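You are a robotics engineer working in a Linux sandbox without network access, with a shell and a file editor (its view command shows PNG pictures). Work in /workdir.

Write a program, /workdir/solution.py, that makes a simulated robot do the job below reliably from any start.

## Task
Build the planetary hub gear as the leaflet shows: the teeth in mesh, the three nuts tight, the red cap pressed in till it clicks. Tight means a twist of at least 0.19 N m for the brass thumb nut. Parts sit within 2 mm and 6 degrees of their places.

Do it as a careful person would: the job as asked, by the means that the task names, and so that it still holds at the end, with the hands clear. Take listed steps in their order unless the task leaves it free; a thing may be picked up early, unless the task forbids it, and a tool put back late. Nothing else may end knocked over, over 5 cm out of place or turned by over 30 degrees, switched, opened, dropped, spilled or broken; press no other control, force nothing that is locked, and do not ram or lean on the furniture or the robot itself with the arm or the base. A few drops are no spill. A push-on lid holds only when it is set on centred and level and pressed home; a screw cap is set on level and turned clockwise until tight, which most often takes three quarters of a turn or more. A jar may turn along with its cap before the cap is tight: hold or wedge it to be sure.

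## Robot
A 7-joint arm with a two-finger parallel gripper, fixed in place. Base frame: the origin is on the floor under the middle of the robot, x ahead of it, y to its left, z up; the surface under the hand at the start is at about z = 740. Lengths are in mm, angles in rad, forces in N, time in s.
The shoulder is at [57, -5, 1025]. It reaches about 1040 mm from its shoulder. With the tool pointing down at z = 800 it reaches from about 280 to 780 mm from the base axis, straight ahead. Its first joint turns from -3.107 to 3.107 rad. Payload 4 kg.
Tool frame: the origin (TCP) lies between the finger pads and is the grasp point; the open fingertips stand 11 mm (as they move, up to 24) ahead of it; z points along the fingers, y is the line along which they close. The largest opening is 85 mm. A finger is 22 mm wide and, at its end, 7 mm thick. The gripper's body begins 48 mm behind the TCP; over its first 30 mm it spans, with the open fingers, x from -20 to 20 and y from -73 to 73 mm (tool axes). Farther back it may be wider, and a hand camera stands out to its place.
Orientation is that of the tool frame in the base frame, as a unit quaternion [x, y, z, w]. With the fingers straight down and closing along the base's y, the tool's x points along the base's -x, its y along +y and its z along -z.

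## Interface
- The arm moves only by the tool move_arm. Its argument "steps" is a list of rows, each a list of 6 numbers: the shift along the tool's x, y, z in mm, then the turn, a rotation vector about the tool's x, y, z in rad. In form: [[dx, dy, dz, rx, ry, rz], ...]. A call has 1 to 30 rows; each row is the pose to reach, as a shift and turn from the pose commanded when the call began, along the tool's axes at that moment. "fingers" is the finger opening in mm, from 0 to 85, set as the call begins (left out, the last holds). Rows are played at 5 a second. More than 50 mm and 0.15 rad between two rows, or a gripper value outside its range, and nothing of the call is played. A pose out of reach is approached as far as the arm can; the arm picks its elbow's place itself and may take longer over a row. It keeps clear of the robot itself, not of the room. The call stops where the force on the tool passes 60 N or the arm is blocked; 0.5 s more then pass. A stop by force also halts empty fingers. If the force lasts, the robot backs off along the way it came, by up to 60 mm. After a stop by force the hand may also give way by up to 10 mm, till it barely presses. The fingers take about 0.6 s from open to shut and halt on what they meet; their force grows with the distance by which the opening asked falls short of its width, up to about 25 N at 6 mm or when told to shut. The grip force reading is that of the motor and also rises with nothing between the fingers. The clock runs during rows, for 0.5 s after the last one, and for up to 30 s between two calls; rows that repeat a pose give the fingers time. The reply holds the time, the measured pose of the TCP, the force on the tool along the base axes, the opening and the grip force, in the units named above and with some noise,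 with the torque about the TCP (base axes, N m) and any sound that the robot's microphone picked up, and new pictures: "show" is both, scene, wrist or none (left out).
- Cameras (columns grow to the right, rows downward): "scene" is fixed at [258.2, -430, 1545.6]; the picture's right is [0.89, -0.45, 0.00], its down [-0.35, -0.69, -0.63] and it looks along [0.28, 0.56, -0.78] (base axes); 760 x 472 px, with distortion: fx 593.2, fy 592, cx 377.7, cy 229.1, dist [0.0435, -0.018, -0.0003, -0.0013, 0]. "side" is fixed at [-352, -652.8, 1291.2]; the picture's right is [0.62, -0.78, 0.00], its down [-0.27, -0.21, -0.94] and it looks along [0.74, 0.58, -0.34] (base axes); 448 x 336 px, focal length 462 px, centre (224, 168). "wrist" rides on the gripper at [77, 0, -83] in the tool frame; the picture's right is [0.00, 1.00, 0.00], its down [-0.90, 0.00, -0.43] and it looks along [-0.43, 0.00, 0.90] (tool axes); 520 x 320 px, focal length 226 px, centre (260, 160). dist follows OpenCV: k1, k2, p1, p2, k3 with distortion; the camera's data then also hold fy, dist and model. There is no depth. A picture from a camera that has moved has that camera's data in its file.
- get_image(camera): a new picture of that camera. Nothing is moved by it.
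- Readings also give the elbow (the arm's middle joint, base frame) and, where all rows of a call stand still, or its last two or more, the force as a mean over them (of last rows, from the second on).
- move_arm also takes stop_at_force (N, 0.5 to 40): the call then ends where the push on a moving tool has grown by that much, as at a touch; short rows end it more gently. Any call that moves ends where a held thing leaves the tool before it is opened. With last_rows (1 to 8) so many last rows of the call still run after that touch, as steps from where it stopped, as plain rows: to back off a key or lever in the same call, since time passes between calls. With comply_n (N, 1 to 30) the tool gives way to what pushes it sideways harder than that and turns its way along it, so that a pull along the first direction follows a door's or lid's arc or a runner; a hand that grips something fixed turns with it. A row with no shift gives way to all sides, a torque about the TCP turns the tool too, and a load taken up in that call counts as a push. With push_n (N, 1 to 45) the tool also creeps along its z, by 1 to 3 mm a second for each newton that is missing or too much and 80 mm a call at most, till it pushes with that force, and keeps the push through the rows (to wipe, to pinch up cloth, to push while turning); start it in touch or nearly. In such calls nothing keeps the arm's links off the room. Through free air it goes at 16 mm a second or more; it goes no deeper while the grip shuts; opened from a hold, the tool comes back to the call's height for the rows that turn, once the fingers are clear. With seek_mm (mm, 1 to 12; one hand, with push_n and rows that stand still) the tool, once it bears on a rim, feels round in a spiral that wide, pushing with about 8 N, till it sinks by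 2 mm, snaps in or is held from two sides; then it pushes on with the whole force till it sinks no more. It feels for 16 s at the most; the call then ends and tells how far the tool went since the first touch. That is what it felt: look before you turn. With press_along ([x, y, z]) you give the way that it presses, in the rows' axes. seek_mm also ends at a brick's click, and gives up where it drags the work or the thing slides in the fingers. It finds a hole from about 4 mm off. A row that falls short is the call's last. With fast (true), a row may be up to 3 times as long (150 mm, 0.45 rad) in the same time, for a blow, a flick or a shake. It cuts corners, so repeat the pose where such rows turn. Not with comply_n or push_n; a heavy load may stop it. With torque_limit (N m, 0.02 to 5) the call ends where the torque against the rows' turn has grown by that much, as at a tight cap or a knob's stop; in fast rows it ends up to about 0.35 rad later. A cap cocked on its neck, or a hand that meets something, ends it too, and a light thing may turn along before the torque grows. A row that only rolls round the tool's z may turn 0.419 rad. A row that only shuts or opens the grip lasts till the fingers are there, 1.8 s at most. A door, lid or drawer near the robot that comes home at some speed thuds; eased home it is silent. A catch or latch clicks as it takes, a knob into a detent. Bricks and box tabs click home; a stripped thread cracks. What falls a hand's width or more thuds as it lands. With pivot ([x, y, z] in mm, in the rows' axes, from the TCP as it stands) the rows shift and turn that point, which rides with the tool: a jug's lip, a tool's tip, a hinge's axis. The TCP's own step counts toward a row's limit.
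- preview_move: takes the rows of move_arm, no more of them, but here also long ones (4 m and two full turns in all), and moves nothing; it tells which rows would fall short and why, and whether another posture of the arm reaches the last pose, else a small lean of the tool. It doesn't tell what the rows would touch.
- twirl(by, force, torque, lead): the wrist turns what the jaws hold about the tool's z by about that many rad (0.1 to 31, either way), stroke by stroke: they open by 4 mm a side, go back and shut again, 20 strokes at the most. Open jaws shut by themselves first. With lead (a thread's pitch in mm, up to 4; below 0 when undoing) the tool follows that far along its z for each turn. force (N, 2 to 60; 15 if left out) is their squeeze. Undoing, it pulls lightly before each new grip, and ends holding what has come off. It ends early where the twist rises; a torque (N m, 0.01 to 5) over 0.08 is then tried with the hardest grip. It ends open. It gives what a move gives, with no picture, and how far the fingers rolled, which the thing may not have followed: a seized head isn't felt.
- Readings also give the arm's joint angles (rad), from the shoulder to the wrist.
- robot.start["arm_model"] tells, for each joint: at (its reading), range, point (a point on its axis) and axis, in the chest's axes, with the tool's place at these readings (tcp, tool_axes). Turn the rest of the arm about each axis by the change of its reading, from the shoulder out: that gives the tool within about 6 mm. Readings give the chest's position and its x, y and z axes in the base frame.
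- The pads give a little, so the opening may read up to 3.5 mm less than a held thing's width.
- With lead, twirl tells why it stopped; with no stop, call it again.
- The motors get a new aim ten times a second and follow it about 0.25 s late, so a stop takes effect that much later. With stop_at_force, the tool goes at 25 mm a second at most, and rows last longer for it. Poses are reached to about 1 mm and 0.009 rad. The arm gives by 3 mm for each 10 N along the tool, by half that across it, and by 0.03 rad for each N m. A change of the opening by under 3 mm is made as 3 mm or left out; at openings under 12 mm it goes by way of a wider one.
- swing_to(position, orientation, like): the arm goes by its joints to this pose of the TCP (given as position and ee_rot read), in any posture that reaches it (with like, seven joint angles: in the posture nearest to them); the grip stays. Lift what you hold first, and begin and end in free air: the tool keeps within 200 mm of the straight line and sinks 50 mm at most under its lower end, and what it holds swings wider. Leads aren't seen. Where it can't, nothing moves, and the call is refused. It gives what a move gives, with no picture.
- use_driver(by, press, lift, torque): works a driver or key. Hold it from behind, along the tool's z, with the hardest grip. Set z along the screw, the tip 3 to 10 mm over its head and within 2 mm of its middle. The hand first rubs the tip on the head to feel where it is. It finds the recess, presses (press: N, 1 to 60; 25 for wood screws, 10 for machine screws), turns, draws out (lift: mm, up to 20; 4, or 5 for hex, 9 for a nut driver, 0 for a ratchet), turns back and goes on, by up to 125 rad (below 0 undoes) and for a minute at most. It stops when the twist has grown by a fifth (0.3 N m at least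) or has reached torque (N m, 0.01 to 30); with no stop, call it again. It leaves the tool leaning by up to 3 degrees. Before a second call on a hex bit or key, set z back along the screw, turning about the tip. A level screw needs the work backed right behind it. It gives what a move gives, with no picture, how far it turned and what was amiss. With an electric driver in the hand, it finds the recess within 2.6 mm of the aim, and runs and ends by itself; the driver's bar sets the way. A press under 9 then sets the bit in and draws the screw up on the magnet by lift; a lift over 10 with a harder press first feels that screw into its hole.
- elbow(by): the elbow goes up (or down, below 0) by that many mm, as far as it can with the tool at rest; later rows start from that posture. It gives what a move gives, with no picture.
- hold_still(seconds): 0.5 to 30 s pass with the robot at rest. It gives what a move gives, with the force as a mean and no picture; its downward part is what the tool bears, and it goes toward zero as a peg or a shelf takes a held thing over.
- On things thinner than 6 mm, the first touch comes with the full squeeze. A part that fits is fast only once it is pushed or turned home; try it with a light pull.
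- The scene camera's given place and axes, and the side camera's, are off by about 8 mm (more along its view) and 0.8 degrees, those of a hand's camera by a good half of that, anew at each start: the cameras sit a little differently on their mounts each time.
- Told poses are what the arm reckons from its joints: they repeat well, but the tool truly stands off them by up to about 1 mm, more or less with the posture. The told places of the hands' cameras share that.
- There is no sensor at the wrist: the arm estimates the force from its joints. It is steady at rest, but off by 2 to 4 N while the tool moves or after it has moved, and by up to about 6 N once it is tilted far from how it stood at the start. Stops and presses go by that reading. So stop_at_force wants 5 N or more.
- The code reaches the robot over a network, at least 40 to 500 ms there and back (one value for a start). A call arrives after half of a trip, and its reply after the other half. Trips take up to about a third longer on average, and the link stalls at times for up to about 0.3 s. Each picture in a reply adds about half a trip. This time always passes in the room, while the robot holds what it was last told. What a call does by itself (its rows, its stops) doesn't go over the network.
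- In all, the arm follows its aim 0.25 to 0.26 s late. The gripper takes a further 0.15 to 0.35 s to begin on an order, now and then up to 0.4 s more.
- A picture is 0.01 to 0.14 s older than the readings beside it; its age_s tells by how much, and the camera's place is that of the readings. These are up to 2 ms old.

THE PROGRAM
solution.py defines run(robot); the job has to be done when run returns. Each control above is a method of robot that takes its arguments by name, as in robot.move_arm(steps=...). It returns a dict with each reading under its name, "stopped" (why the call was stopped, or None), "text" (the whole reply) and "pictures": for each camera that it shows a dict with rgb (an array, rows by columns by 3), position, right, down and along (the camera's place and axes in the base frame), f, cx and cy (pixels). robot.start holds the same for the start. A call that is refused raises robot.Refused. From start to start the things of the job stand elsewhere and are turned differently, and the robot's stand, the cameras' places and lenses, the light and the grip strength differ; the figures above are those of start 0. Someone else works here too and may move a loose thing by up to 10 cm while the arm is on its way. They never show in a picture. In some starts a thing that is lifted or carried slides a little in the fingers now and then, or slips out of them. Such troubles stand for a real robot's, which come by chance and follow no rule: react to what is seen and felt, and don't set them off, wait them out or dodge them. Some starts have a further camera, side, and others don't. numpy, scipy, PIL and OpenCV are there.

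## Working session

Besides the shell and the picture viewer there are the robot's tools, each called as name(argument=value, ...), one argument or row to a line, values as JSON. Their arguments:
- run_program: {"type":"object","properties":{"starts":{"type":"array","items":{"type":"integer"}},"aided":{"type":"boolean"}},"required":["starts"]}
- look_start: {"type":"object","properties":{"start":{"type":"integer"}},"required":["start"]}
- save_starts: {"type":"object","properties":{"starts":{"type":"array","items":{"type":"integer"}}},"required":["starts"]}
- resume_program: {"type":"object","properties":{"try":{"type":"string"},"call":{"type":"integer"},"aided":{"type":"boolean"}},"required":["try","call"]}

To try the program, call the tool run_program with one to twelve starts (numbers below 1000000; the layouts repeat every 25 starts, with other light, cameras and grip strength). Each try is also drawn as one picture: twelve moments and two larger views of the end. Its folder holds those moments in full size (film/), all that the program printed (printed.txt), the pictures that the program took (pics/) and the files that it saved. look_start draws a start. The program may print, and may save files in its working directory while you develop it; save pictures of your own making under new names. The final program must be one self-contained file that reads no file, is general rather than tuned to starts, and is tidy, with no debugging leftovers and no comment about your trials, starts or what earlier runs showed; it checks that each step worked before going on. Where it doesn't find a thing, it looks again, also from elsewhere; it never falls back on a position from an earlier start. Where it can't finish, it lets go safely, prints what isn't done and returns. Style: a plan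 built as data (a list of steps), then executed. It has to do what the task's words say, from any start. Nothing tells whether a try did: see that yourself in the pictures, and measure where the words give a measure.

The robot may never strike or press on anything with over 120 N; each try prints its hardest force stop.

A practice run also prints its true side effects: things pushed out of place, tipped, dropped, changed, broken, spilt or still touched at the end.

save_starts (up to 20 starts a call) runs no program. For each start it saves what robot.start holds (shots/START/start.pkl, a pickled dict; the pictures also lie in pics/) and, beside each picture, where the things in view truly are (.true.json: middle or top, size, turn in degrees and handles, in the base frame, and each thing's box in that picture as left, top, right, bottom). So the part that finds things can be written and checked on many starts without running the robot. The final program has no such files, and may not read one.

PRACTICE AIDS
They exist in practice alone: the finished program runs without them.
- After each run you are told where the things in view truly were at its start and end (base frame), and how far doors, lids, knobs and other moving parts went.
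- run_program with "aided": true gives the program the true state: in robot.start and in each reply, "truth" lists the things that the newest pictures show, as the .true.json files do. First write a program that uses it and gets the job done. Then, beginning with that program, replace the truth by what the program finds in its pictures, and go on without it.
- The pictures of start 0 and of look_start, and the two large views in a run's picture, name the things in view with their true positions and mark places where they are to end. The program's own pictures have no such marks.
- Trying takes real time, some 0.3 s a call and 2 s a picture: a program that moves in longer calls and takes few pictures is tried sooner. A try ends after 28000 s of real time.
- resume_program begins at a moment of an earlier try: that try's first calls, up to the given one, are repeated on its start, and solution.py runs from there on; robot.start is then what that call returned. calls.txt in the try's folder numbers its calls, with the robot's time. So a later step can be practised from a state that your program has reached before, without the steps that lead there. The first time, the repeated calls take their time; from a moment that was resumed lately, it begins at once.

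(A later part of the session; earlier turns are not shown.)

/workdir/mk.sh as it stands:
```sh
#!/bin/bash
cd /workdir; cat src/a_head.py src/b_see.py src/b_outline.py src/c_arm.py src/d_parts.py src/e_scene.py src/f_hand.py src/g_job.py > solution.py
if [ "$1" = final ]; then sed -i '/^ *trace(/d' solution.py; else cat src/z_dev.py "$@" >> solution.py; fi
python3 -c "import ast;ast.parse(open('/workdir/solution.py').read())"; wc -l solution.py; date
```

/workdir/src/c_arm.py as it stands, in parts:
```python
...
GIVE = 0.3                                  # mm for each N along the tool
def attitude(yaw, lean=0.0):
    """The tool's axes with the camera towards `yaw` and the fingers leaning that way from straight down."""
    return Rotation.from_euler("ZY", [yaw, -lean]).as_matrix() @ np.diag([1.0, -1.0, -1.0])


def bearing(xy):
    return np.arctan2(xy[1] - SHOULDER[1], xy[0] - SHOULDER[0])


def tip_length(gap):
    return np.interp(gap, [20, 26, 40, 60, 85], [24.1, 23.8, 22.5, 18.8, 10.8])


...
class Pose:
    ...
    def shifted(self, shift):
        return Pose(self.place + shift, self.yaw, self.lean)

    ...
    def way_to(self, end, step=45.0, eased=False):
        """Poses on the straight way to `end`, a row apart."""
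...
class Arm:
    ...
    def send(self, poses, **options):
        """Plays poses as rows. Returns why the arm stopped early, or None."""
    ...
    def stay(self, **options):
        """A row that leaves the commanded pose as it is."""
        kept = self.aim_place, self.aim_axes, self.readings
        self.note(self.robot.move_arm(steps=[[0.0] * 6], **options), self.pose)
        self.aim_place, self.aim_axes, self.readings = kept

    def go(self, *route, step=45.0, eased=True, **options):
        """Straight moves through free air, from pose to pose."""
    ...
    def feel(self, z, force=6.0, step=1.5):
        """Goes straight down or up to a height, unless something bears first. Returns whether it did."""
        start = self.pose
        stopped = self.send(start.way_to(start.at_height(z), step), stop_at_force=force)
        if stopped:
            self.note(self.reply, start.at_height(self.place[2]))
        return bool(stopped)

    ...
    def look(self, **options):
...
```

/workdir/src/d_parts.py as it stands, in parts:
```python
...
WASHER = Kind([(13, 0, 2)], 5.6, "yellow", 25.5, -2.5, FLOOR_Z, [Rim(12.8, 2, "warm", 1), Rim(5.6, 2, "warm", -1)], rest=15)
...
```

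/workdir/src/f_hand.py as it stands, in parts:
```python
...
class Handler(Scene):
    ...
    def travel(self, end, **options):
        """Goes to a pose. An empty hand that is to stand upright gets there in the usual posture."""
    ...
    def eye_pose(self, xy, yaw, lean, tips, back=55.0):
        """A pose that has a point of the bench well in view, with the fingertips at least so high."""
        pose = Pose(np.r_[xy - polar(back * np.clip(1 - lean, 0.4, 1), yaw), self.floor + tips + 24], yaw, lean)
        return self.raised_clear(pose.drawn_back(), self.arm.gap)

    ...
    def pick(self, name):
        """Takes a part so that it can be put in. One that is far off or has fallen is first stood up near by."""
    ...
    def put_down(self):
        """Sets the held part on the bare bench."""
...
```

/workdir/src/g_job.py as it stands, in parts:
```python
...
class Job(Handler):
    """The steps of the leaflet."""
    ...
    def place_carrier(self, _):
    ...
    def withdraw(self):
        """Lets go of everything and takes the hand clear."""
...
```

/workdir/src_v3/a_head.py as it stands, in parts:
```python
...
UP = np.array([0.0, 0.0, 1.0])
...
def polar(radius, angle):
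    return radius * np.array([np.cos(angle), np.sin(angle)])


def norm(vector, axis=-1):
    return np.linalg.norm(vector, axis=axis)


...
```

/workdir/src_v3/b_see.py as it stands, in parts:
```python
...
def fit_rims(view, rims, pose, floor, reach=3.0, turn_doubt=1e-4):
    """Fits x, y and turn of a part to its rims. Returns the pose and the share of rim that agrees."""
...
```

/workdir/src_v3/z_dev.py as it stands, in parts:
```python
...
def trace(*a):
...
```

```bash
cd /workdir && cat src/g_job.py
```

```text
# ---------------------------------------------------------------- the job

# Views of the carrier: turn from its heading, lean, height of the fingertips, and distance back from it.
CALIBRATION = [(0, 0, 66, 40), (0, 0.5, 66, 110), (1.6, 0, 66, 30), (1.6, 0, 140, 10), (-1.6, 0, 140, 10), (-1.6, 0, 66, 30)]
UPRIGHT_REACH = 703.0       # from the shoulder, for work on the build


class Job(Handler):
    """The steps of the leaflet."""

    def __init__(self, robot):
        super().__init__(robot)
        self.carrier_lost = False

    # ------------------------------------------------------------ the carrier and the camera

    def hole_pattern(self, view, xy):
        """The bare carrier's pose from its three dark holes."""
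        steps = np.arange(-18.0, 18.1, 1.0)
        tries = np.stack(np.meshgrid(xy[0] + steps, xy[1] + steps, np.arange(0, THIRD, 0.035)), -1).reshape(-1, 3)
        xs, ys = (c + np.arange(-70.0, 70.1) for c in xy)
        plan = view.from_above([view.layer("grey")], self.floor + FLOOR_Z, xs, ys)[0]
        dark = cv2.GaussianBlur(cv2.morphologyEx(plan, cv2.MORPH_BLACKHAT, np.ones((13, 13))), (0, 0), 2)
        depth = np.min([map_coordinates(dark, (tries[:, :2] - xy + 70).T + polar(HOLE_CIRCLE, tries[:, 2] + k * THIRD), order=1)
                        for k in range(3)], 0)
        if depth.max() < 25:
            raise Trouble("the carrier's holes do not show")
        return tries[depth.argmax()]

    def calibrate(self, xy):
        """Finds how the camera truly sits on the hand, and the bench's height, from views of the carrier."""
        arm, heading, rims, views, poses = self.arm, bearing(xy), HOLES + [DECK], [], []
        for turn, lean, tips, back in CALIBRATION:
            self.travel(self.eye_pose(xy, heading + turn, lean, tips, back))
            views.append(arm.look())
            guess = self.hole_pattern(views[-1], xy)
            guess[2] = guess[2] if not poses else poses[0][2] + wrap(guess[2] - poses[0][2], THIRD)
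            poses.append(fit_rims(views[-1], rims, guess, self.floor, 2.0, 0.1)[0])
            xy = poses[0][:2]
        if np.ptp(poses, 0)[2] > 0.1:
            raise Trouble("the views of the carrier do not agree")
        floor = self.floor + self.touch(np.mean(poses[2:], 0)[:2], heading, POST_Z, above=12) - POST_Z
        if abs(floor - self.floor) > 5:
            raise Trouble("the carrier's post was not felt")

        def costs(x):
            """The unknowns are the mount, the carrier's pose, and how much holes and deck seem swollen."""
            out = [x[:3] * 0.05, x[3:6] * 60]
            for view, found in zip(views, edges):
                view.remount(x)
                out += [(rim_misses(view, rim, pixels, x[6:9], floor) - x[9 + (rim is DECK)]) * (0.5 if rim is DECK else 1)
                        for rim, pixels in zip(rims, found)]
            return np.concatenate(out)

        edges = [[edge_pixels(v, rim, pose, self.floor, 5.0 if rim is DECK else 3.0)[0] for rim in rims]
                 for v, pose in zip(views, poses)]
        state = np.r_[arm.mount, poses[0], 0, 0]
        for _ in range(2):
            state = least_squares(costs, state, loss="soft_l1", f_scale=0.15, x_scale=[1, 1, 1, .01, .01, .01, 1, 1, .02, 1, 1]).x
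            misfit = np.median(abs(costs(state)))
            edges = [[edge_pixels(v, rim, state[6:9], floor)[0] for rim in rims] for v in views]
        trace("calib", state.round(3), round(floor, 2), round(misfit, 3), np.ptp(poses, 0).round(2))
        if misfit > 0.25 or norm(state[:3]) > 25:
            raise Trouble("the views of the carrier do not agree")
        arm.mount, self.carrier, self.floor = state[:6], state[6:9], floor

    def carrier_rims(self, built):
        """The edges that show the carrier's pose with some parts on it."""
        pins = thrice(raised(PIN.rims[0], PIN.seat), HOLE_CIRCLE, 0.0)
        nuts = thrice(raised(NUT.rims[1], NUT.seat), STUD_CIRCLE, THIRD / 2)
        rims = [pins[k] if ("pin", k) in built else HOLES[k] for k in range(3)]
        rims += [nuts[k] if ("nut", k) in built else STUDS[k] for k in range(3)]
        return rims + [POST] * (("cap", 0) not in built) + [DECK] * (("ring", 0) not in built)

    def look_at_build(self, xy, yaw, back=55.0, just_placed=()):
        """Takes a picture of the build and brings the carrier's pose up to date."""
        arm, lean = self.arm, self.held.grip.set_lean if self.held else 0.0
        pose = Pose(np.r_[xy - polar(back * max(0.4, 1 - lean), yaw), self.cruise_height()], yaw, lean)
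        self.travel(pose.drawn_back(reach=self.held.thing.kind.reach if self.held else WRIST_REACH))
        view = arm.look()
        if self.held:
            self.check_hold()
            kind, (middle, base) = self.held.thing.kind, self.held_place(arm.pose)
            view.hide(np.vstack([circle(middle, kind.radius + 3, self.floor + base + z) for z in (0, kind.height)]))
        for reach in (3.0, 9.0):
            pose, share = fit_rims(view, self.carrier_rims([*self.built, *just_placed]), self.carrier, self.floor, reach, 0.01)
            trace("carrier", (pose - self.carrier).round(3), round(share, 2))
            if share > 0.38:
                self.carrier = pose
                return view
        self.carrier_lost = True
        raise Trouble("the carrier is not where it was")

    def find_carrier_again(self):
        """Looks for the build within a hand's width of where it was."""
        rims = [DECK] if ("ring", 0) not in self.built else [raised(rim, RING.seat) for rim in RING.rims]
        pose, yaw = self.carrier, bearing(self.carrier)
        for tips, back, reach in ((190, -10, 110.0), (110, 30, 16.0)):
            self.travel(self.eye_pose(pose[:2], yaw, 0.2 * (tips > 150), tips, back), fingers=0)
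            view = self.arm.look()
            pose = fit_rims(view, rims, coarse_fit(view, rims, pose, self.floor, reach), self.floor, 8.0)[0]
        pose, share = fit_turned(view, self.carrier_rims(self.built), pose, self.floor)
        trace("refound", pose.round(2), round(share, 2))
        if share < 0.4:
            raise Trouble("the carrier was not found again")
        self.move_carrier(pose)
        self.carrier_lost = False
        self.draw_carrier_in()

    def move_carrier(self, pose):
        self.mark(self.carrier[:2], CARRIER.radius + 10, True)
        self.mark(pose[:2], CARRIER.radius + 5, False)
        self.carrier = pose

    def draw_carrier_in(self):
        """Slides the carrier by its post a little towards the robot if the hand cannot stand upright over all of it."""
        arm, xy = self.arm, self.carrier[:2]
        excess = max(norm(stud.centre(self.carrier) - SHOULDER[:2]) for stud in STUDS) - UPRIGHT_REACH
        if excess <= 2 or ("planet", 0) in self.built:
            return
        length, others = min(excess + 3, 45), np.vstack([self.leaflet, self.solids()[len(self.build_solids()):]])
        shifts = [-polar(min(length / np.cos(turn), 47), bearing(xy) + turn) for turn in (0, 0.3, -0.3, 0.6, -0.6)]
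        shift = max(shifts, key=lambda s: (norm(others[:, :2] - xy - s) - others[:, 2] - CARRIER.radius).min(initial=15))
        yaw = self.work_yaw(xy, CARRIER.grip_z, 20, np.arctan2(shift[1], shift[0]) + np.pi / 2, np.pi)
        grip = Pose(np.r_[xy, self.floor + CARRIER.grip_z + tip_length(CARRIER.width)], yaw)
        self.travel(grip.shifted(25 * UP).drawn_back(), fingers=20)
        arm.go(grip.shifted(20 * UP))
        arm.feel(grip.place[2], 8.0, 4.0)
        arm.stay(fingers=0)
        arm.send(arm.pose.way_to(grip.shifted(np.r_[shift, 0]), 2.0))
        trace("dragged", shift.round(1), (arm.place - grip.place).round(1), arm.reply["contact_force"], arm.gap)
        self.move_carrier(np.r_[arm.place[:2], self.carrier[2]])
        arm.stay(fingers=22)
        self.travel(self.eye_pose(self.carrier[:2], bearing(xy), 0, 66, 40))
        view, rims = arm.look(), self.carrier_rims(self.built)
        self.carrier = fit_turned(view, rims, fit_rims(view, rims[6:], self.carrier, self.floor, 4.0)[0], self.floor)[0]
        trace("carrier at", self.carrier.round(2))

    # ------------------------------------------------------------ putting in

    def work_yaw(self, xy, height, gap=0.0, angle=0.0, period=0.2):
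        """Of the yaws `angle` plus periods, the one that gives the hand room and reach and is nearest to straight out.

        `height` is that of the held part or, with an empty hand, that of the fingertips.
        """
        heading, obstacles = bearing(xy), self.obstacles(over=height)
        reach = self.held.thing.kind.reach if self.held else WRIST_REACH
        gap += self.held.grip.width if self.held else 0

        def rating(yaw):
            pose = self.hold_pose(xy, height, yaw) if self.held else Pose(np.r_[xy, self.floor + height + tip_length(gap)], yaw)
            room = clearance([pose, pose.shifted(40 * UP)], gap, obstacles)
            return min(room, 6) + 2 * min(room, 1.5) - abs(yaw - heading) - 99 * (not pose.in_reach(reach))

        turns = wrap(angle - heading, period) + period * np.arange(-12, 13)
        return max(heading + turns[abs(turns) < 2.5], key=rating)

    def lower_in(self, xy, yaw, enter, seat, slack=1.5):
        """Takes the held part from above the height `enter`, where it meets the build, down to `seat`."""
        arm, kind = self.arm, self.held.thing.kind
        home = self.hold_pose(xy, seat, yaw)
        self.travel(home.shifted((enter + 11 - seat) * UP))
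        for attempt in range(5):
            arm.feel(home.place[2] - 1.5, 7.0)
            self.check_hold()
            height = self.held_place(arm.pose.at_height(arm.place[2]))[1]
            trace("lowered", self.held.thing.name, round(height - seat, 2), (arm.place - home.place)[:2].round(2), arm.reply["contact_force"])
            if height < seat + slack:
                return
            if attempt == 4 or height > enter + 3:
                break
            if kind in (PLANET, SUN) and height < enter - 6 and attempt > 0:
                arm.roll(np.pi / kind.teeth * attempt * (-1) ** attempt, step=0.03, push_n=5)
                arm.ease_off(5)
            else:
                arm.seek(10, 2.5 + attempt)
        raise Trouble(f"the {self.held.thing.name} does not go home")

    def seen_in_place(self, name, index):
        kind, yaw = KINDS[name], self.arm.pose.yaw
        for back in (25, 55, 0):
            view = self.look_at_build(self.seat(name, index), yaw, back, [(name, index)])
            seat, base = self.seat(name, index), self.floor + kind.seat
            pose, share = fit_rims(view, kind.rims, seat, base, 3.0)
            trace("seat", name, index, (pose[:2] - seat).round(2), round(share, 2), round(kind.phase(view, pose, base)[1], 2))
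            if share > 0.4 and norm(pose[:2] - seat) < 2.0 and kind.phase(view, pose, base)[1] > 0.55:
                return True
        return False

    def felt_in_place(self, name, index):
        """Whether the top of the ring, at three places, or of a pin is at its height."""
        top, spots = KINDS[name].seat + KINDS[name].height, [self.seat(name, index)]
        if name == "ring":
            spots = [spots[0] + polar(57, bearing(self.carrier) + np.pi + k * THIRD) for k in range(3)]
        return all(abs(self.touch(xy, self.work_yaw(xy, top), top, above=6) - top) < 1.2 for xy in spots)

    def in_place(self, thing, index):
        """Checks whether a part that left the fingers sits in its place, and then counts it as built."""
        name = thing.name
        if self.seen_in_place(name, index) and (name not in ("ring", "pin") or self.felt_in_place(name, index)):
            self.count_as_built(thing, index)
        return (name, index) in self.built

    def confirm(self, thing, index):
        if not self.in_place(thing, index):
            raise Trouble(f"the {thing.name} does not sit in its place")

    def fell_home(self, name, index):
        """Whether a part that only has to drop in, and left the fingers near its place, has come to sit there."""
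        near = [t for t in self.things if t.name == name and t.axis is None and norm(t.xy - self.seat(name, index)) < 60]
        return name not in ("carrier", "nut", "cap") and any(self.in_place(thing, index) for thing in near[:1])

    def count_as_built(self, thing, index):
        self.things.remove(thing)
        self.built.append((thing.name, index))

    # ------------------------------------------------------------ the steps

    def place_carrier(self, _):
        self.carrier, self.things, self.stands = None, [], []
        views = self.survey()
        self.take_stock(views, ["carrier"])
        if not self.things:
            raise Trouble("the carrier was not found")
        xy = max(self.things, key=lambda t: t.score).xy
        self.things = []
        self.calibrate(xy)
        for view in views:
            view.remount(self.arm.mount)
        self.map_bench(views)
        self.take_stock(views, self.wanted_names())
        self.draw_carrier_in()

    def fit_ring(self, _):
        self.pick("ring")
        yaw = self.work_yaw(self.seat("ring"), RING.seat, 6)
        self.look_at_build(self.seat("ring"), yaw, 75)
        self.lower_in(self.seat("ring"), yaw, FLOOR_Z + 4, RING.seat, 2.5)      # the inner finger lands on the carrier first
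        self.confirm(self.let_go(RING.seat), 0)

    def fit_pin(self, index):
        self.pick("pin")
        yaw = self.work_yaw(self.seat("pin", index), PIN.seat, 6)
        self.look_at_build(self.seat("pin", index), yaw)
        self.lower_in(self.seat("pin", index), yaw, FLOOR_Z, PIN.seat, 3.0)
        self.confirm(self.let_go(PIN.seat), index)

    def fit_washer(self, index):
        enter = PIN.seat + PIN.height if index < 3 else POST_Z
        self.pick("washer")
        yaw = self.work_yaw(self.seat("washer", index), enter - 10, 4)
        self.look_at_build(self.seat("washer", index), yaw)
        self.lower_in(self.seat("washer", index), yaw, enter + 1, enter - 10, 3.0)
        self.confirm(self.let_go(WASHER.seat, 4), index)

    def fit_planet(self, index):
        self.pick("planet")
        yaw = self.work_yaw(self.seat("planet", index), PLANET.seat, 6)
        view = self.look_at_build(self.seat("planet", index), yaw, 45)
        out, (phase, clear) = self.carrier[2] + index * THIRD, RING.phase(view, self.carrier, self.floor + RING.seat)
        tooth = out + (wrap(phase - out, 2 * np.pi / RING.teeth) * RING.teeth + np.pi) / PLANET.teeth
        trace("ringphase", np.degrees(phase).round(2), round(clear, 2))
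        yaw += wrap(tooth - self.held.turn - yaw, 2 * np.pi / PLANET.teeth)
        self.lower_in(self.seat("planet", index), yaw, PIN.seat + PIN.height + 1, PLANET.seat)
        self.confirm(self.let_go(PLANET.seat), index)

    def sun_tooth(self, view):
        """The angle at which a tooth of the sun meshes with the planets, and how far each of them wants it from there."""
        teeth, weights = [], []
        for k in range(3):
            out, (phase, clear) = self.carrier[2] + k * THIRD, PLANET.phase(view, self.seat("planet", k), self.floor + PLANET.seat)
            teeth.append(out + (np.pi - wrap(phase - out - np.pi, 2 * np.pi / PLANET.teeth) * PLANET.teeth) / SUN.teeth)
            weights.append(clear ** 2)
        tooth = np.angle(np.dot(weights, np.exp(1j * SUN.teeth * np.array(teeth)))) / SUN.teeth
        trace("sunphase", np.degrees(tooth).round(1), np.degrees(wrap(np.array(teeth) - tooth, np.pi / 6)).round(1), np.sqrt(weights).round(2))
        return tooth, wrap(np.array(teeth) - tooth, 2 * np.pi / SUN.teeth)

    def line_up_planets(self):
        """Turns planets within their play until all three leave the same gaps for the sun."""
        arm = self.arm
        for _ in range(3):
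            _, offsets = self.sun_tooth(self.look_at_build(self.seat("sun"), self.work_yaw(self.seat("sun"), STUD_Z), 30))
            if np.ptp(offsets) < 0.075:
                return
            offsets -= np.median(offsets)
            index = int(abs(offsets).argmax())
            xy, tips = self.seat("planet", index), PLANET.seat + PLANET.grip_z + 1
            grip = Pose(np.r_[xy, self.floor + tips + tip_length(PLANET.width)], self.work_yaw(xy, tips, PLANET.width + 7))
            self.travel(grip.shifted(16 * UP), fingers=PLANET.width + 7)
            arm.feel(grip.place[2], 8.0, 3.0)
            arm.stay(fingers=PLANET.width - 3)
            arm.roll(offsets[index] * SUN.teeth / PLANET.teeth, step=0.03)
            arm.stay(fingers=PLANET.width + 7)

    def fit_sun(self, _):
        if not any(t.name == "sun" and t.base > 0 for t in self.things):
            self.line_up_planets()
        self.pick("sun")
        yaw = self.work_yaw(self.seat("sun"), SUN.seat, 4)
        tooth, _ = self.sun_tooth(self.look_at_build(self.seat("sun"), yaw, 45))
        yaw = self.work_yaw(self.seat("sun"), SUN.seat, 4, tooth - self.held.turn, 2 * np.pi / SUN.teeth)
        self.lower_in(self.seat("sun"), yaw, POST_Z + 3, SUN.seat)
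        self.confirm(self.let_go(SUN.seat, 4), 0)

    def fit_cover(self, _):
        self.pick("cover")
        yaw = self.work_yaw(self.seat("cover"), STUD_Z, 6, self.carrier[2] - self.held.turn, THIRD)
        self.look_at_build(self.seat("cover"), yaw, 85)
        yaw += wrap(self.carrier[2] - self.held.turn - yaw, THIRD)
        self.lower_in(self.seat("cover"), yaw, STUD_Z, COVER.seat, 2.0)
        self.confirm(self.let_go(COVER.seat), 0)

    def stroke_range(self, xy):
        """The lowest and highest yaw between which the hand can roll over a stud."""
        runs = [[]]
        for yaw in bearing(xy) + np.linspace(-2.5, 2.5, 26):
            if clearance([Pose(np.r_[xy, self.floor + NUT_TIPS + 24], yaw)], 32, self.leaflet) > 0:
                runs[-1].append(yaw)
            else:
                runs.append([])
        widest = max(runs, key=len)
        if len(widest) < 5:
            raise Trouble("there is no room to turn the nut")
        return widest[0], widest[-1]

    def start_nut(self, index):
        """Sets a nut on its stud and turns it until a light pull no longer lifts it."""
        arm = self.arm
        self.pick("nut")
        low, high = self.stroke_range(self.seat("nut", index))
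        yaw = np.clip(bearing(self.seat("nut", index)), min(low + 2.5, high), high)
        self.look_at_build(self.seat("nut", index), yaw)
        self.lower_in(self.seat("nut", index), yaw, STUD_Z, STUD_Z - 2.5, 1.7)
        for _ in range(3):
            arm.send([arm.pose.shifted(-1.3 * UP)])
            arm.roll(low - arm.pose.yaw)
            resting = arm.place[2]
            caught = arm.feel(resting + 5, 6.0, 1.0)
            trace("pull", caught, round(arm.place[2] - resting, 2), arm.reply["contact_force"])
            self.check_hold()
            if caught:
                self.count_as_built(self.let_go(STUD_Z - 2, 7), index)
                return
            arm.roll(high - low)
            arm.feel(resting - 4, 6.0, 1.0)
        raise Trouble("the nut does not take on its thread")

    def nut_slack(self, index):
        """How far a nut stands above the height at which it bears on the cover."""
        xy, top = self.seat("nut", index), NUT.seat + NUT.height
        slack = self.touch(xy, self.work_yaw(xy, top, 8), top, 8, 10) - top
        trace("nutslack", round(slack, 2))
        if slack < -2:
            raise Trouble("the nut is not on its stud")
        return slack

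    def turn_nut(self, index, angle, opening, step):
        """Turns the fingers clockwise on a nut, stroke by stroke, by an angle or until it twice holds against them."""
        arm, xy, wide = self.arm, self.seat("nut", index), NUT.width + 7
        low, high = self.stroke_range(xy)
        first = np.clip(bearing(xy) + angle / 2, min(low + angle, high), high)
        self.travel(Pose(np.r_[xy, self.floor + NUT_TIPS + tip_length(NUT.width) + 16], first), fingers=wide)
        if arm.feel(arm.pose.place[2] - 16, 9.0, 4.0) and arm.pose.tips(wide) > self.floor + NUT_TIPS + 3:
            raise Trouble("the fingers do not get round the nut")
        stops = 0
        while angle > 0.2 and stops < 2:
            stopped = arm.roll(-min(angle, first - low), step, 3, fingers=opening, torque_limit=NUT_TWIST)
            trace("stroke", stopped, round(first - arm.pose.yaw, 2), arm.gap, arm.reply["gripper_force"], arm.reply["ft_torque"][2], arm.reply["contact_force"])
            angle, stops = angle - max(first - arm.pose.yaw, 0.1), (stops + 1) * stopped
            arm.roll(first - arm.pose.yaw if angle > 0.2 and stops < 2 else 0.0, wait=3, fingers=wide)

    def tighten_nut(self, index):
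        """Runs a nut down until a further turn brings it no lower, and ends with a slow stroke in the hardest grip."""
        self.look_at_build(self.seat("nut", index), self.work_yaw(self.seat("nut", index), NUT_TIPS), 25)
        slack = self.nut_slack(index)
        for _ in range(4):
            self.turn_nut(index, 2 * np.pi * max(slack / NUT_LEAD, 1.0), NUT.width - 3.5, 0.41)
            before, slack = slack, self.nut_slack(index)
            if slack < 1.5 and before - slack < 0.5 * NUT_LEAD:
                self.turn_nut(index, 1.2, 0.0, 0.045)
                return
        raise Trouble("the nut does not come down on the cover")

    def fit_cap(self, _):
        arm, top = self.arm, CAP.seat + CAP.height
        self.pick("cap")
        yaw = self.work_yaw(self.seat("cap"), CAP.seat, 3.5)
        self.look_at_build(self.seat("cap"), yaw)
        arm.sounds = []
        self.lower_in(self.seat("cap"), yaw, 62, CAP.seat, 3.0)
        cap = self.let_go(CAP.seat, 3.5)
        self.touch(self.seat("cap"), yaw, top, above=6)
        trace("captop", round(arm.place[2] - self.floor - 24.1, 2), arm.sounds)
        for force in (16, 28, 40):
            arm.feel(self.floor + top + tip_length(0) - 5 - GIVE * force, force, 1.0)
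            trace("press", force, round(arm.place[2] - self.floor - 24.1, 2), arm.sounds)
            if any("snap" in sound or "click" in sound for sound in arm.sounds):
                self.confirm(cap, 0)
                return
        raise Trouble("the cap does not click home")

    # ------------------------------------------------------------ before and after

    def recover(self):
        """Gets back to a state from which a step can begin."""
        self.empty_hand()
        if self.carrier_lost:
            self.find_carrier_again()

    def withdraw(self):
        """Lets go of everything and takes the hand clear."""
        arm = self.arm
        for _ in range(3):
            try:
                self.empty_hand()
                arm.stay(fingers=max(arm.gap, 20))
                arm.go(arm.pose.at_height(max(arm.place[2], self.cruise_height() + 20)).drawn_back())
                arm.go(arm.pose.shifted(60 * UP).drawn_back(480))
                return
            except (Trouble, arm.robot.Refused) as trouble:
                print(f"Withdrawing: {trouble}")


@dataclass
class Step:
    text: str
    part: str
    index: int
    action: Callable


PLAN = [
    Step("find the carrier", "carrier", 0, Job.place_carrier),
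    Step("lay the ring gear on the carrier", "ring", 0, Job.fit_ring),
    *[Step(f"stand pin {k + 1} in its hole", "pin", k, Job.fit_pin) for k in range(3)],
    *[Step(f"slip washer {k + 1} on", "washer", k, Job.fit_washer) for k in range(4)],
    *[Step(f"mesh planet {k + 1} with the ring", "planet", k, Job.fit_planet) for k in range(3)],
    Step("mesh the sun with the planets", "sun", 0, Job.fit_sun),
    Step("put the cover on", "cover", 0, Job.fit_cover),
    *[step for k in range(3) for step in (Step(f"start nut {k + 1} on its stud", "nut", k, Job.start_nut),
                                          Step(f"tighten nut {k + 1}", "nut", k, Job.tighten_nut))],
    Step("press the cap in", "cap", 0, Job.fit_cap),
]
ATTEMPTS = 10


def perform(job, step):
    """Tries a step until its checks pass; says whether they did."""
    for _ in range(ATTEMPTS):
        try:
            job.recover()
            trace("STEP", step.text)
            if not job.fell_home(step.part, step.index):
                step.action(job, step.index)
            return True
        except (Trouble, job.arm.robot.Refused) as trouble:
            trace("TROUBLE", trouble)
            print(f"While trying to {step.text}: {trouble}")
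    return False


def run(robot):
    job, steps_left = Job(robot), list(PLAN)
    trace("JOB", job, steps_left)
    try:
        while steps_left and perform(job, steps_left[0]):
            steps_left.pop(0)
    finally:
        job.withdraw()
        print("Not done: " + "; ".join(step.text for step in steps_left) if steps_left else "The hub gear is built.")
```

```bash
cd /workdir && cat src/z_dev.py tmp/mock.py tmp/dev_inject.py tmp/dev_short.py tmp/dev_pinch.py; cat resume.sh
```

```text
# ---- development harness
import pickle as _pk, traceback as _tb, copy as _cp, time as _tm
_LOG, _LINES, _run, _N, _JOB, _STATES, _RESUME, _T, _KEPT, _HOOKS = [], [], run, [0], [], {}, [], [0.0], [], []
_NAMES = {"pin": "planet pin", "washer": "bronze thrust washer", "planet": "planet gear", "sun": "sun gear", "nut": "brass thumb nut",
          "cap": "cap", "cover": "blue carrier cover", "ring": "black ring gear", "carrier": "planet carrier"}
np.set_printoptions(suppress=True, linewidth=200)
def _truth(job, name, xy):
    t = [x for x in job.arm.reply.get("truth", []) if x["name"].endswith(_NAMES[name])]
    t = min(t, key=lambda x: norm(np.array(x["centre"][:2]) - xy[:2])) if t else None
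    return t and ((np.array(t["centre"]) - [0, 0, 740]).tolist(), t.get("tilt"), t.get("yaw"))
def _keep(job, thing, views, solids, middle):
    t = _truth(job, thing.name, middle)
    _KEPT.append(dict(name=thing.name, near=thing.xy, solids=solids, floor=job.floor, hue=job.hue, truth=t, call=_N[0], mount=job.arm.mount,
                      views=[dict(rgb=np.uint8(v.rgb), open=v.open, place=v.place, axes=v.axes, focal=v.focal, centre=v.centre) for v in views]))
    return t
def trace(*a):
    if a[0] == "JOB":
        job = a[1]; _JOB[:] = a[1:]
        if _RESUME:
            st = _pk.loads(_RESUME[0]); job.arm.mount = st.pop("mount"); del a[2][:len(a[2]) - st.pop("left")]
            st["things"] = [Thing(**t) for t in st["things"]]; st["failed_grips"] = [Pose(**p) for p in st["failed_grips"]]
            job.__dict__.update(st)
        return
    if a[0] == "STEP" and _JOB:
        job = _JOB[0]
        st = {k: v for k, v in job.__dict__.items() if k not in ("arm", "held")}
        st["things"] = [dict(t.__dict__) for t in job.things]; st["failed_grips"] = [dict(p.__dict__) for p in job.failed_grips]
        st["mount"], st["left"] = job.arm.mount, len(_JOB[1])
        _STATES[_N[0]] = _pk.dumps(st)
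        a = a + ("t", _T[0], "cpu", round(_tm.process_time(), 1))
    line = f"[{_N[0]}] " + " ".join(str(x) for x in a).replace("\n", " | ")
    _LINES.append(line); _LOG.append(("trace", line, None))
class _Spy:
    def __init__(s, r): s._r = r
    def call(s, k, **kw):
        rep = getattr(s._r, k)(**kw); _N[0] += 1; _T[0] = rep.get("t", _T[0])
        _LOG.append((k, {a: (b if a != "steps" else (len(b), b[-1])) for a, b in kw.items()}, rep))
        if rep.get("heard"): trace("SOUND", rep["heard"])
        if rep.get("stopped") and ("left the tool" in rep["stopped"] or not {"stop_at_force", "torque_limit"} & set(kw)): trace("STOPPED", rep["stopped"][:150], rep["position"])
        return rep
    def __getattr__(s, k):
        v = getattr(s._r, k)
        if k in ("start", "Refused") or not callable(v): return v
        def f(**kw):
            for hook in _HOOKS:
                rep = hook(s, k, kw)
                if rep: return rep
            return s.call(k, **kw)
        return f
def print(*a): _LINES.append("PRINT " + " ".join(map(str, a)))
def run(robot):
    import builtins
    try:
        _run(_Spy(robot))
    except Exception:
        trace("CRASH", _tb.format_exc()[-900:])
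    finally:
        _pk.dump(_LOG, open("log.pkl", "wb")); _pk.dump(_STATES, open("states.pkl", "wb")); _pk.dump(_KEPT, open("kept.pkl", "wb"))
        open("trace.txt", "w").write("\n".join(_LINES) + "\n")
        builtins.print([l[:60] for l in _LINES if "STEP" in l][-1:], sum("TROUBLE" in l for l in _LINES), "troubles", _LINES[-1][:80])
import sys,os,pickle,json,glob,numpy as np,time
sys.path.insert(0,'/workdir'); sys.path.insert(0,'/workdir/tmp'); os.makedirs('/tmp/mock',exist_ok=True); os.chdir('/tmp/mock')
import solution as S
from scipy.spatial.transform import Rotation as R
class Mock:
    class Refused(Exception): pass
    def __init__(s,st):
        s.start=pickle.load(open(f'/workdir/shots/{st}/start.pkl','rb'))
        s.p=np.array(s.start['position'],float); s.r=R.from_quat(s.start['ee_rot']); s.gap=85; s.t=0; s.q7=0; s.width=0; s.strokes=0; s.maxs=0
    def rep(s,stopped=None,**k):
        return dict(position=s.p.tolist(),ee_rot=s.r.as_quat().tolist(),finger_gap=s.gap,stopped=stopped,t=round(s.t,1),text='',contact_force=[0,0,0],ft_torque=[0,0,0],gripper_force=0,pictures=s.start['pictures'],**{'joint angles':[0]*6+[s.q7]},**k)
    def swing_to(s,position,orientation,like):
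        s.p=np.array(position); s.r=R.from_quat(orientation); s.q7=like[6]; s.t+=6; return s.rep()
    def move_arm(s,steps,fingers=None,**kw):
        assert 1<=len(steps)<=30,len(steps)
        p0,r0=s.p.copy(),s.r
        for row in steps:
            p=p0+r0.apply(row[:3]); r=r0*R.from_rotvec(row[3:]); d=(s.r.inv()*r).as_rotvec()
            pure=np.linalg.norm(p-s.p)<1e-9 and np.linalg.norm(d[:2])<1e-9
            assert np.linalg.norm(p-s.p)<=50 and np.linalg.norm(d)<=(0.419 if pure else 0.15),(row,d)
            s.p,s.r=p,r; s.t+=0.2
            a=r.as_matrix(); y=np.arctan2(a[0,1],-a[1,1])-S.bearing(p); s.q7+=S.wrap(y-s.q7)
            s.maxs=max(s.maxs,np.linalg.norm(p-310*r.as_matrix()[:,2]-S.SHOULDER))
        s.t+=0.7
        if fingers is not None:
            assert 0<=fingers<=85; s.gap=max(fingers,s.width); s.t+=0.4
        st=None; k={}
        if 'stop_at_force' in kw and s.p[2]>p0[2]: st='pull'
        if kw.get('stop_at_force',0)>=16: k['heard']='snap'
        if 'torque_limit' in kw:
            s.strokes+=1
            if s.strokes%9>=6 or s.strokes%9==0: st='torque'
        return s.rep(st,**k)
NAMES={'black ring gear':'ring','planet gear':'planet','sun gear':'sun','blue carrier cover':'cover','brass thumb nut':'nut','planet pin':'pin','bronze thrust washer':'washer','planet carrier':'carrier'}
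G0,L0,T0=S.Job.grasp,S.Job.let_go,S.Job.touch
def go(st):
    T={}
    for f in glob.glob(f'/workdir/shots/{st}/pics/*.true.json'):
        d=json.load(open(f))
        for t in (d if isinstance(d,list) else d['things']):
            if t['name'] in NAMES: T[(NAMES[t['name']],tuple(t['centre'][:2]))]=t
    items=list(T)+[('nut',(420.,-300.)),('cap',(470.,-330.))]
    for k,n in (('nut',3),('planet',3),('pin',3),('washer',4),('cover',1),('ring',1),('sun',1)):
        for j in range(n-sum(i[0]==k for i in items)): items.append((k,(400.+60*j,-400.-len(items))))
    m=Mock(st)
    S.spot_parts=lambda v,h,f,kinds:[(2.0,k,np.array(xy)) for k,xy in items if k in kinds]
    S.fit_rims=lambda v,rims,pose,*a,**k:(np.r_[pose,0.0][:3].copy(),1.0)
    S.fit_turned=S.fit_rims
    S.tooth_phase=lambda *a:(0.1,1.0)
    S.Job.hole_pattern=lambda s,v,xy:np.r_[xy,0.3]
    def cal(s,xy):
        for turn,lean,tips,back in S.CALIBRATION: s.travel(s.eye_pose(xy,S.bearing(xy)+turn,lean,tips,back)); s.arm.look()
        s.touch(xy,S.bearing(xy),39); s.carrier=np.r_[xy,0.3]
    S.Job.calibrate=cal
    def mb(s,views):
        cells=S.CELLS[::4,::4]
        x0=max(810,[i for i in items if i[0]=='carrier'][0][1][0]+95)
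        lf=(cells[...,0]>=x0)&(cells[...,0]<x0+140)&(abs(cells[...,1]-120)<210)
        s.leaflet=np.c_[cells[lf],np.full(lf.sum(),15.),740+np.minimum(3*(cells[lf][:,0]-x0+20),300)]
        s.bare=(S.CELLS[...,0]<x0)&(S.CELLS[...,0]>280)
        for k,xy in items: s.mark(np.array(xy),S.KINDS[k].radius+8,False)
    S.Job.map_bench=mb
    def grasp(s,thing,grip): m.width=grip.width; G0(s,thing,grip)
    def let_go(s,*a): t=L0(s,*a); m.width=0; return t
    def touch(s,xy,yaw,height,*a,**k): T0(s,xy,yaw,height,*a,**k); return height
    S.Job.grasp,S.Job.let_go,S.Job.touch=grasp,let_go,touch
    S._LINES.clear(); S._JOB.clear(); S._N[0]=0
    S._pk=type('x',(),dict(dump=lambda *a:None,dumps=lambda *a:b''))
    t=time.time()
    S.run(m); print(st,'t',round(m.t),'calls',S._N[0],'max stretch',round(m.maxs),'cpu',round(time.time()-t))
    for l in S._LINES:
        if 'CRASH' in l or 'dragged' in l or 'TROUBLE' in l or (V and V in l): print(l)
V=os.environ.get('V')
for st in sys.argv[1:]: go(int(st))

_RNG, _DROPS = [], []
def _inject(spy, k, kw):
    """Lets a carried part go, as a slip would."""
    job = _JOB[0]
    if not _RNG: _RNG.append(np.random.default_rng(int(abs(spy._r.start["position"][0] * 10 + spy._r.start["position"][1] * 1000)) + _SEED))
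    rng, held = _RNG[0], job.held
    if k != "move_arm" or not held or set(kw) - {"steps"} or len(kw["steps"]) < 3 or len(_DROPS) >= _MAXDROPS: return None
    rows = kw["steps"]
    if rng.random() > _RATE.get(held.thing.name, 0) * len(rows) / 30 or _DROPS.count(held.thing.name) >= 2: return None
    cut = int(rng.integers(1, len(rows)))
    spy.call(k, steps=rows[:cut])
    r0 = Rotation.from_rotvec(rows[cut - 1][3:])
    rest = [[*r0.inv().apply(np.array(r[:3]) - rows[cut - 1][:3]), *(r0.inv() * Rotation.from_rotvec(r[3:])).as_rotvec()] for r in rows[cut:cut + 3]]
    toss = rng.random() < _TOSS and not held.thing.kind.heavy
    if toss:
        way = rng.choice([-1, 1]) if abs(job.arm.pose.lean) < 0.1 else np.sign(job.arm.pose.lean)
        spy.call(k, steps=[[0, 0, -4 * j, 0, way * 0.13 * j, 0] for j in range(1, 6)])
        rest = [[0.0] * 6] * 3
    spy.call(k, steps=np.round(rest, 4).tolist(), fingers=held.grip.width + 14)
    if toss:
        spy.call(k, steps=[[0, 0, 0, 0, -way * 0.13 * j, 0] for j in range(1, 6)])
    rep = dict(spy.call(k, steps=[[0.0] * 6], fingers=0))
    _DROPS.append(held.thing.name); trace("INJECTED", held.thing.name, toss, rep["position"], rep["finger_gap"])
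    rep["stopped"] = "stopped in row 1: the held thing left the tool"
    return rep
_HOOKS.append(_inject)
_SEED, _MAXDROPS, _TOSS = 0, 6, 0.4
_RATE = dict(ring=0.3, pin=0.3, washer=0.2, planet=0.25, sun=0.6, cover=0.4, nut=0.9, cap=0.8)

_steps = {s.text: s for s in PLAN}
_names0 = [(s.part, s.index) for s in PLAN if s.part != "carrier"]
Job.wanted_names = lambda job: list({p: None for p, i in _names0 if (p, i) not in job.built})
PLAN[:] = [s for s in PLAN if s.part not in ("nut",)] + [_steps["start nut 1 on its stud"]]
ATTEMPTS = 6
_begin0 = Job.begin_high
def _begin(job, pose):
    q = job.arm.reply["joint angles"]; _begin0(job, pose); trace("HIGH", np.round(q, 1), np.round(job.arm.reply["joint angles"], 1))
Job.begin_high = _begin

def _run(robot):
    arm = Arm(robot); floor = 739.7
    def where():
        t = [x for x in arm.reply["truth"] if "washer" in x["name"] and "rack" not in x["name"]]
        t = min(t, key=lambda x: norm(np.array(x["centre"][:2]) - [653, 22]))
        return np.array(t["centre"]), t.get("tilt")
    for press, gap, lean in ((0, 24.5, 0), (8, 24.5, 0), (8, 22.5, 0), (16, 24.5, 0), (16, 0, 0), (4, 24.5, 0.3), (10, 24.5, 0.3), (10, 0, 0.3), (4, 24.5, 0.7), (8, 22, 0.7)):
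        arm.look()
        xy = where()[0][:2]
        ax = attitude(0.0, lean)
        corner = np.r_[xy - polar(11 * max(0.0, 1 - lean / 0.3), 0.0), floor]
        pose = Pose(corner + 11 * ax[:, 0] - tip_length(30) * ax[:, 2], 0.0, lean)
        arm.go(pose.shifted([0, 0, 5]), fingers=30)
        arm.feel(pose.place[2] - 5, 6.0, 1.0)
        z0 = arm.place[2] - pose.place[2]
        if press: arm.send([arm.pose.shifted([0, 0, -GIVE * press])])
        f0 = arm.reply["contact_force"][2]
        arm.stay(fingers=gap)
        z1, g1, gf = arm.place[2] - pose.place[2], arm.gap, arm.reply["gripper_force"]
        arm.send(arm.pose.way_to(pose.shifted([0, 0, 15]), 4.0)); arm.look()
        g2, w2 = arm.gap, where()
        arm.stay(fingers=0); arm.look()
        trace("PINCH", press, gap, lean, "z", round(z0, 1), round(z1, 1), "f", f0, "gap", g1, gf, g2, w2, "shut", arm.gap, where())
        arm.send(arm.pose.way_to(pose.shifted([0, 0, 4]), 4.0)); arm.stay(fingers=32)
        arm.go(Pose(np.r_[xy - [40, 0], floor + 60], 0.0))
#!/bin/bash
# resume.sh RUN CALL [extra dev file]
cd /workdir; python3 - "$@" <<'P'
import pickle,sys,base64,zlib
st=pickle.load(open(f'runs/{sys.argv[1]}/states.pkl','rb'))[int(sys.argv[2])]
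open('tmp/dev_resume.py','w').write("import base64 as _b, zlib as _z\n_RESUME.append(_z.decompress(_b.b64decode(%r)))\n"%base64.b64encode(zlib.compress(st)).decode()+(open(sys.argv[3]).read() if len(sys.argv)>3 else ''))
P
./mk.sh tmp/dev_resume.py
```

```bash
cd /workdir && sed -i 's/        s.bare=(S.CELLS\[...,0\]<x0)&(S.CELLS\[...,0\]>280)/        s.bare=(S.CELLS[...,0]<x0)\&(S.CELLS[...,0]>280); s.usable=S.CELLS[...,0]<x0/' tmp/mock.py && ./mk.sh && time python3 tmp/mock.py 0 13; ls runs; cat tmp/L.py; cat tmp/x7.py; cat tmp/cal3.py; cat tmp/replay.py
```

```text
1808 solution.py
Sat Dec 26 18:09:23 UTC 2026
['[360] STEP press the cap in t 725.5 cpu 3.0'] 0 troubles PRINT The hub gear is built.
0 t 764 calls 381 max stretch 722 cpu 2
['[379] STEP press the cap in t 770.2 cpu 5.7'] 0 troubles PRINT The hub gear is built.
13 t 811 calls 401 max stretch 725 cpu 3
[39] dragged [-16.2  -4.6] [-16.2  -4.6  -0. ] [0, 0, 0] 0
002_start0
003_start0
004_start0
004_start1
004_start13
004_start18
004_start3
004_start7
005_start0
005_start16
005_start9
006_start0
006_start16
006_start9
007_start0
008_start0
009_start0
010_start1
010_start10
010_start13
010_start16
010_start18
010_start2
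010_start3
010_start4
010_start5
010_start6
010_start7
010_start8
011_start1
011_start13
011_start3
011_start6
012_start0
012_start11
012_start12
012_start14
012_start15
012_start2
012_start5
012_start9
013_start0
014_start2
015_start1
015_start10
015_start11
015_start13
015_start16
015_start18
015_start2
015_start3
015_start6
015_start7
016_start0
016_start11
016_start2
016_start6
017_start0
017_start1
017_start12
017_start14
017_start15
017_start17
017_start18
017_start19
017_start4
017_start5
017_start8
017_start9
import pickle, numpy as np, cv2, sys
sys.path.insert(0,'/workdir')
np.set_printoptions(suppress=True, linewidth=200, precision=3)
def calls(run):
    L=pickle.load(open(f'/workdir/runs/{run}/log.pkl','rb'))
    return [None]+[e for e in L if e[0]!='trace']   # 1-based
def pic(C,n):
    for k in range(n,0,-1):
        p=C[k][2].get('pictures') or {}
        if 'wrist' in p: return p['wrist']
def grid(ims,n,file,scale=1):
    ims=[cv2.resize(np.uint8(np.clip(i,0,255)),None,fx=scale,fy=scale,interpolation=cv2.INTER_CUBIC) for i in ims]
    h=max(i.shape[0] for i in ims); w=max(i.shape[1] for i in ims)
    ims=[cv2.copyMakeBorder(i,0,h-i.shape[0],0,w-i.shape[1],cv2.BORDER_CONSTANT) for i in ims]
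    while len(ims)%n: ims.append(np.zeros_like(ims[0]))
    cv2.imwrite(file,np.vstack([np.hstack(ims[i:i+n]) for i in range(0,len(ims),n)])[...,::-1])
from kept import *
for f in sorted(glob.glob('runs/01[57]_*/states.pkl')):
    run=f.split('/')[1]; C=calls(run); ST=pickle.load(open(f,'rb'))
    st=pickle.loads(ST[max(ST)]); lf=st['leaflet']
    first=[pickle.loads(ST[k]) for k in sorted(ST) if pickle.loads(ST[k])['things']][0]
    cl=[]
    for k in range(1,len(C)):
        class R: start=C[k][2]
        a=Arm(R); cl.append(clearance([a.pose],a.gap,lf))
    cl=np.array(cl); k=cl.argmin()
    d=min((norm(first['leaflet'][:,:2]-t['xy']).min(),t['name']) for t in first['things'] if t['score']>1.6)
    print(run,'min',cl.min().round(),'call',k+1,C[k+1][2]['position'],(C[k+1][2]['stopped'] or '')[:30],'n<0',(cl<0).sum(),'leaflet x0',lf[:,0].min(),len(lf),'nearest',round(d[0]),d[1], 'far',max(norm(t['xy']-SHOULDER[:2]) for t in first['things'] if t['score']>1.6).round())
from L import *
import solution as S
from solution import *
run=sys.argv[1]; C=calls(run); ids=list(map(int,sys.argv[2].split(','))); xy=np.array(list(map(float,sys.argv[3].split(','))))
class R:
    start=C[1][2]
job=Job(R); it=iter(ids)
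job.travel=lambda *a,**k:None
def look():
    r=C[next(it)][2]; job.arm.note(r); job.arm.stay=lambda **k:None
    return Arm.look(job.arm)
job.arm.look=look
job.touch=lambda xy,h,height:(sys.stdout.write(f'touch {height}\n'),39.0)[1]
ls=S.least_squares
def spy(f,x,**k):
    r=ls(f,x,**k)
    if len(x)==12: sys.stdout.write(f'{r.x.round(3)} {r.cost:.1f} {np.median(abs(r.fun)):.3f} {len(r.fun)} {r.nfev}\n')
    else: sys.stdout.write(f'   {r.x[:3].round(2)}\n')
    return r
S.least_squares=spy
try: job.calibrate(xy)
except Trouble as t: sys.stdout.write(str(t)+'\n')
grid([C[k][2]['pictures']['wrist']['rgb'] for k in ids],3,'tmp/a.png')
"""replay.py RUN : runs that run's solution.py against its logged replies."""
from L import *
import importlib.util, os
class End(BaseException): pass
def load(run, file=None):
    spec=importlib.util.spec_from_file_location('sol', file or f'/workdir/runs/{run}/solution.py'); S=importlib.util.module_from_spec(spec); sys.modules['sol']=S; spec.loader.exec_module(S); return S
def replay(run,S,upto):
    C=calls(run); st=int(run.split('start')[1])
    class R:
        class Refused(Exception): pass
        start=pickle.load(open(f'/workdir/shots/{st%25}/start.pkl','rb')); n=0
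        def any(s,**k):
            s.n+=1
            if s.n>upto: raise End
            return C[s.n][2]
        move_arm=swing_to=any
    os.makedirs('/tmp/replay',exist_ok=True); os.chdir('/tmp/replay')
    S.Job.withdraw=lambda s:None
    try: S._run(S._Spy(R()))
    except End: pass
    os.chdir('/workdir')
    return S._JOB[0]
real	0m5.821s
user	0m5.758s
sys	0m0.133s
```

```bash
cd /workdir && cat > tmp/dev_pinch2.py <<'E'

def _run(robot):
    job = Job(robot); trace("JOB", job, [])
    arm = job.arm
    rng = np.random.default_rng(int(abs(robot.start["position"][0] * 10 + robot.start["position"][1] * 1000)))
    job.place_carrier(0)
    job.pick("washer"); job.put_down()
    home = job.things[-1].xy.copy()
    def where(xy):
        t = [x for x in arm.reply["truth"] if x["name"].endswith("thrust washer")]
        t = min(t, key=lambda x: norm(np.array(x["centre"][:2]) - xy))
        return np.array(t["centre"]), t.get("tilt")
    xy = home
    for trial in range(24):
        try:
            lean = rng.choice([0, 0.15, 0.3, 0.45, 0.75]); press = rng.choice([3, 12, 22]); close = rng.choice([0, 24.0])
            back = {0: 11, 0.15: rng.choice([3, 6]), 0.3: rng.choice([2, 4]), 0.45: rng.choice([1, 2.5]), 0.75: rng.choice([0, 1.2])}[lean]
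            yaw = bearing(xy) + rng.uniform(-0.3, 0.3)
            job.things = [t for t in job.things if norm(t.xy - xy) > 40]
            job.travel(job.eye_pose(xy, yaw, lean, 22), fingers=31)
            view = arm.look()
            true = where(xy)[0]
            pose, share = fit_rims(view, WASHER.rims, true[:2], job.floor, 4.0)
            xy = pose[:2]
            ax = attitude(yaw, lean)
            corner = np.r_[xy - polar(back, yaw), job.floor]
            grip = Pose(corner + 11 * ax[:, 0] - tip_length(31) * ax[:, 2], yaw, lean)
            arm.go(grip.shifted(6 * UP))
            touched = arm.feel(grip.place[2] - 6, 6.0, 1.0)
            z0 = arm.place[2] - grip.place[2]
            arm.send([arm.pose.shifted(-GIVE * press * UP)])
            f0 = arm.reply["contact_force"][2]
            arm.stay(fingers=close)
            z1, g1, gf, f1 = arm.place[2] - grip.place[2], arm.gap, arm.reply["gripper_force"], arm.reply["contact_force"][2]
            off = (arm.place - grip.place)[:2] @ polar(1, yaw)
            arm.send(arm.pose.way_to(grip.shifted(15 * UP), 4.0)); arm.stay(fingers=0 if g1 > 20 else 31); arm.look()
            w, tilt = where(xy)
            trace("PINCH", dict(lean=float(lean), press=int(press), close=float(close), back=float(back), err=float(((xy - true[:2]) @ polar(1, yaw)).round(2)), off=float(off.round(2)), touched=touched,
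                  z0=round(float(z0), 1), z1=round(float(z1), 1), f0=f0, f1=f1, g1=g1, gf=gf, g2=arm.gap, up=round(float(w[2] - job.floor), 1), tilt=tilt,
                  moved=round(float((w[:2] - true[:2]) @ polar(1, yaw)), 1)))
            if w[2] - job.floor > 5:
                shift = np.clip(home - w[:2], -15, 15)
                arm.send(arm.pose.way_to(grip.shifted(np.r_[shift, 2.0]), 5.0)); arm.stay(fingers=33)
                xy = w[:2] + shift
            else:
                xy = w[:2]
        except Trouble as t:
            trace("TROUBLE", t)
    job.withdraw()
E
./mk.sh tmp/dev_pinch2.py
```

```text
1857 solution.py
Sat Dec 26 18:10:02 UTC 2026
```

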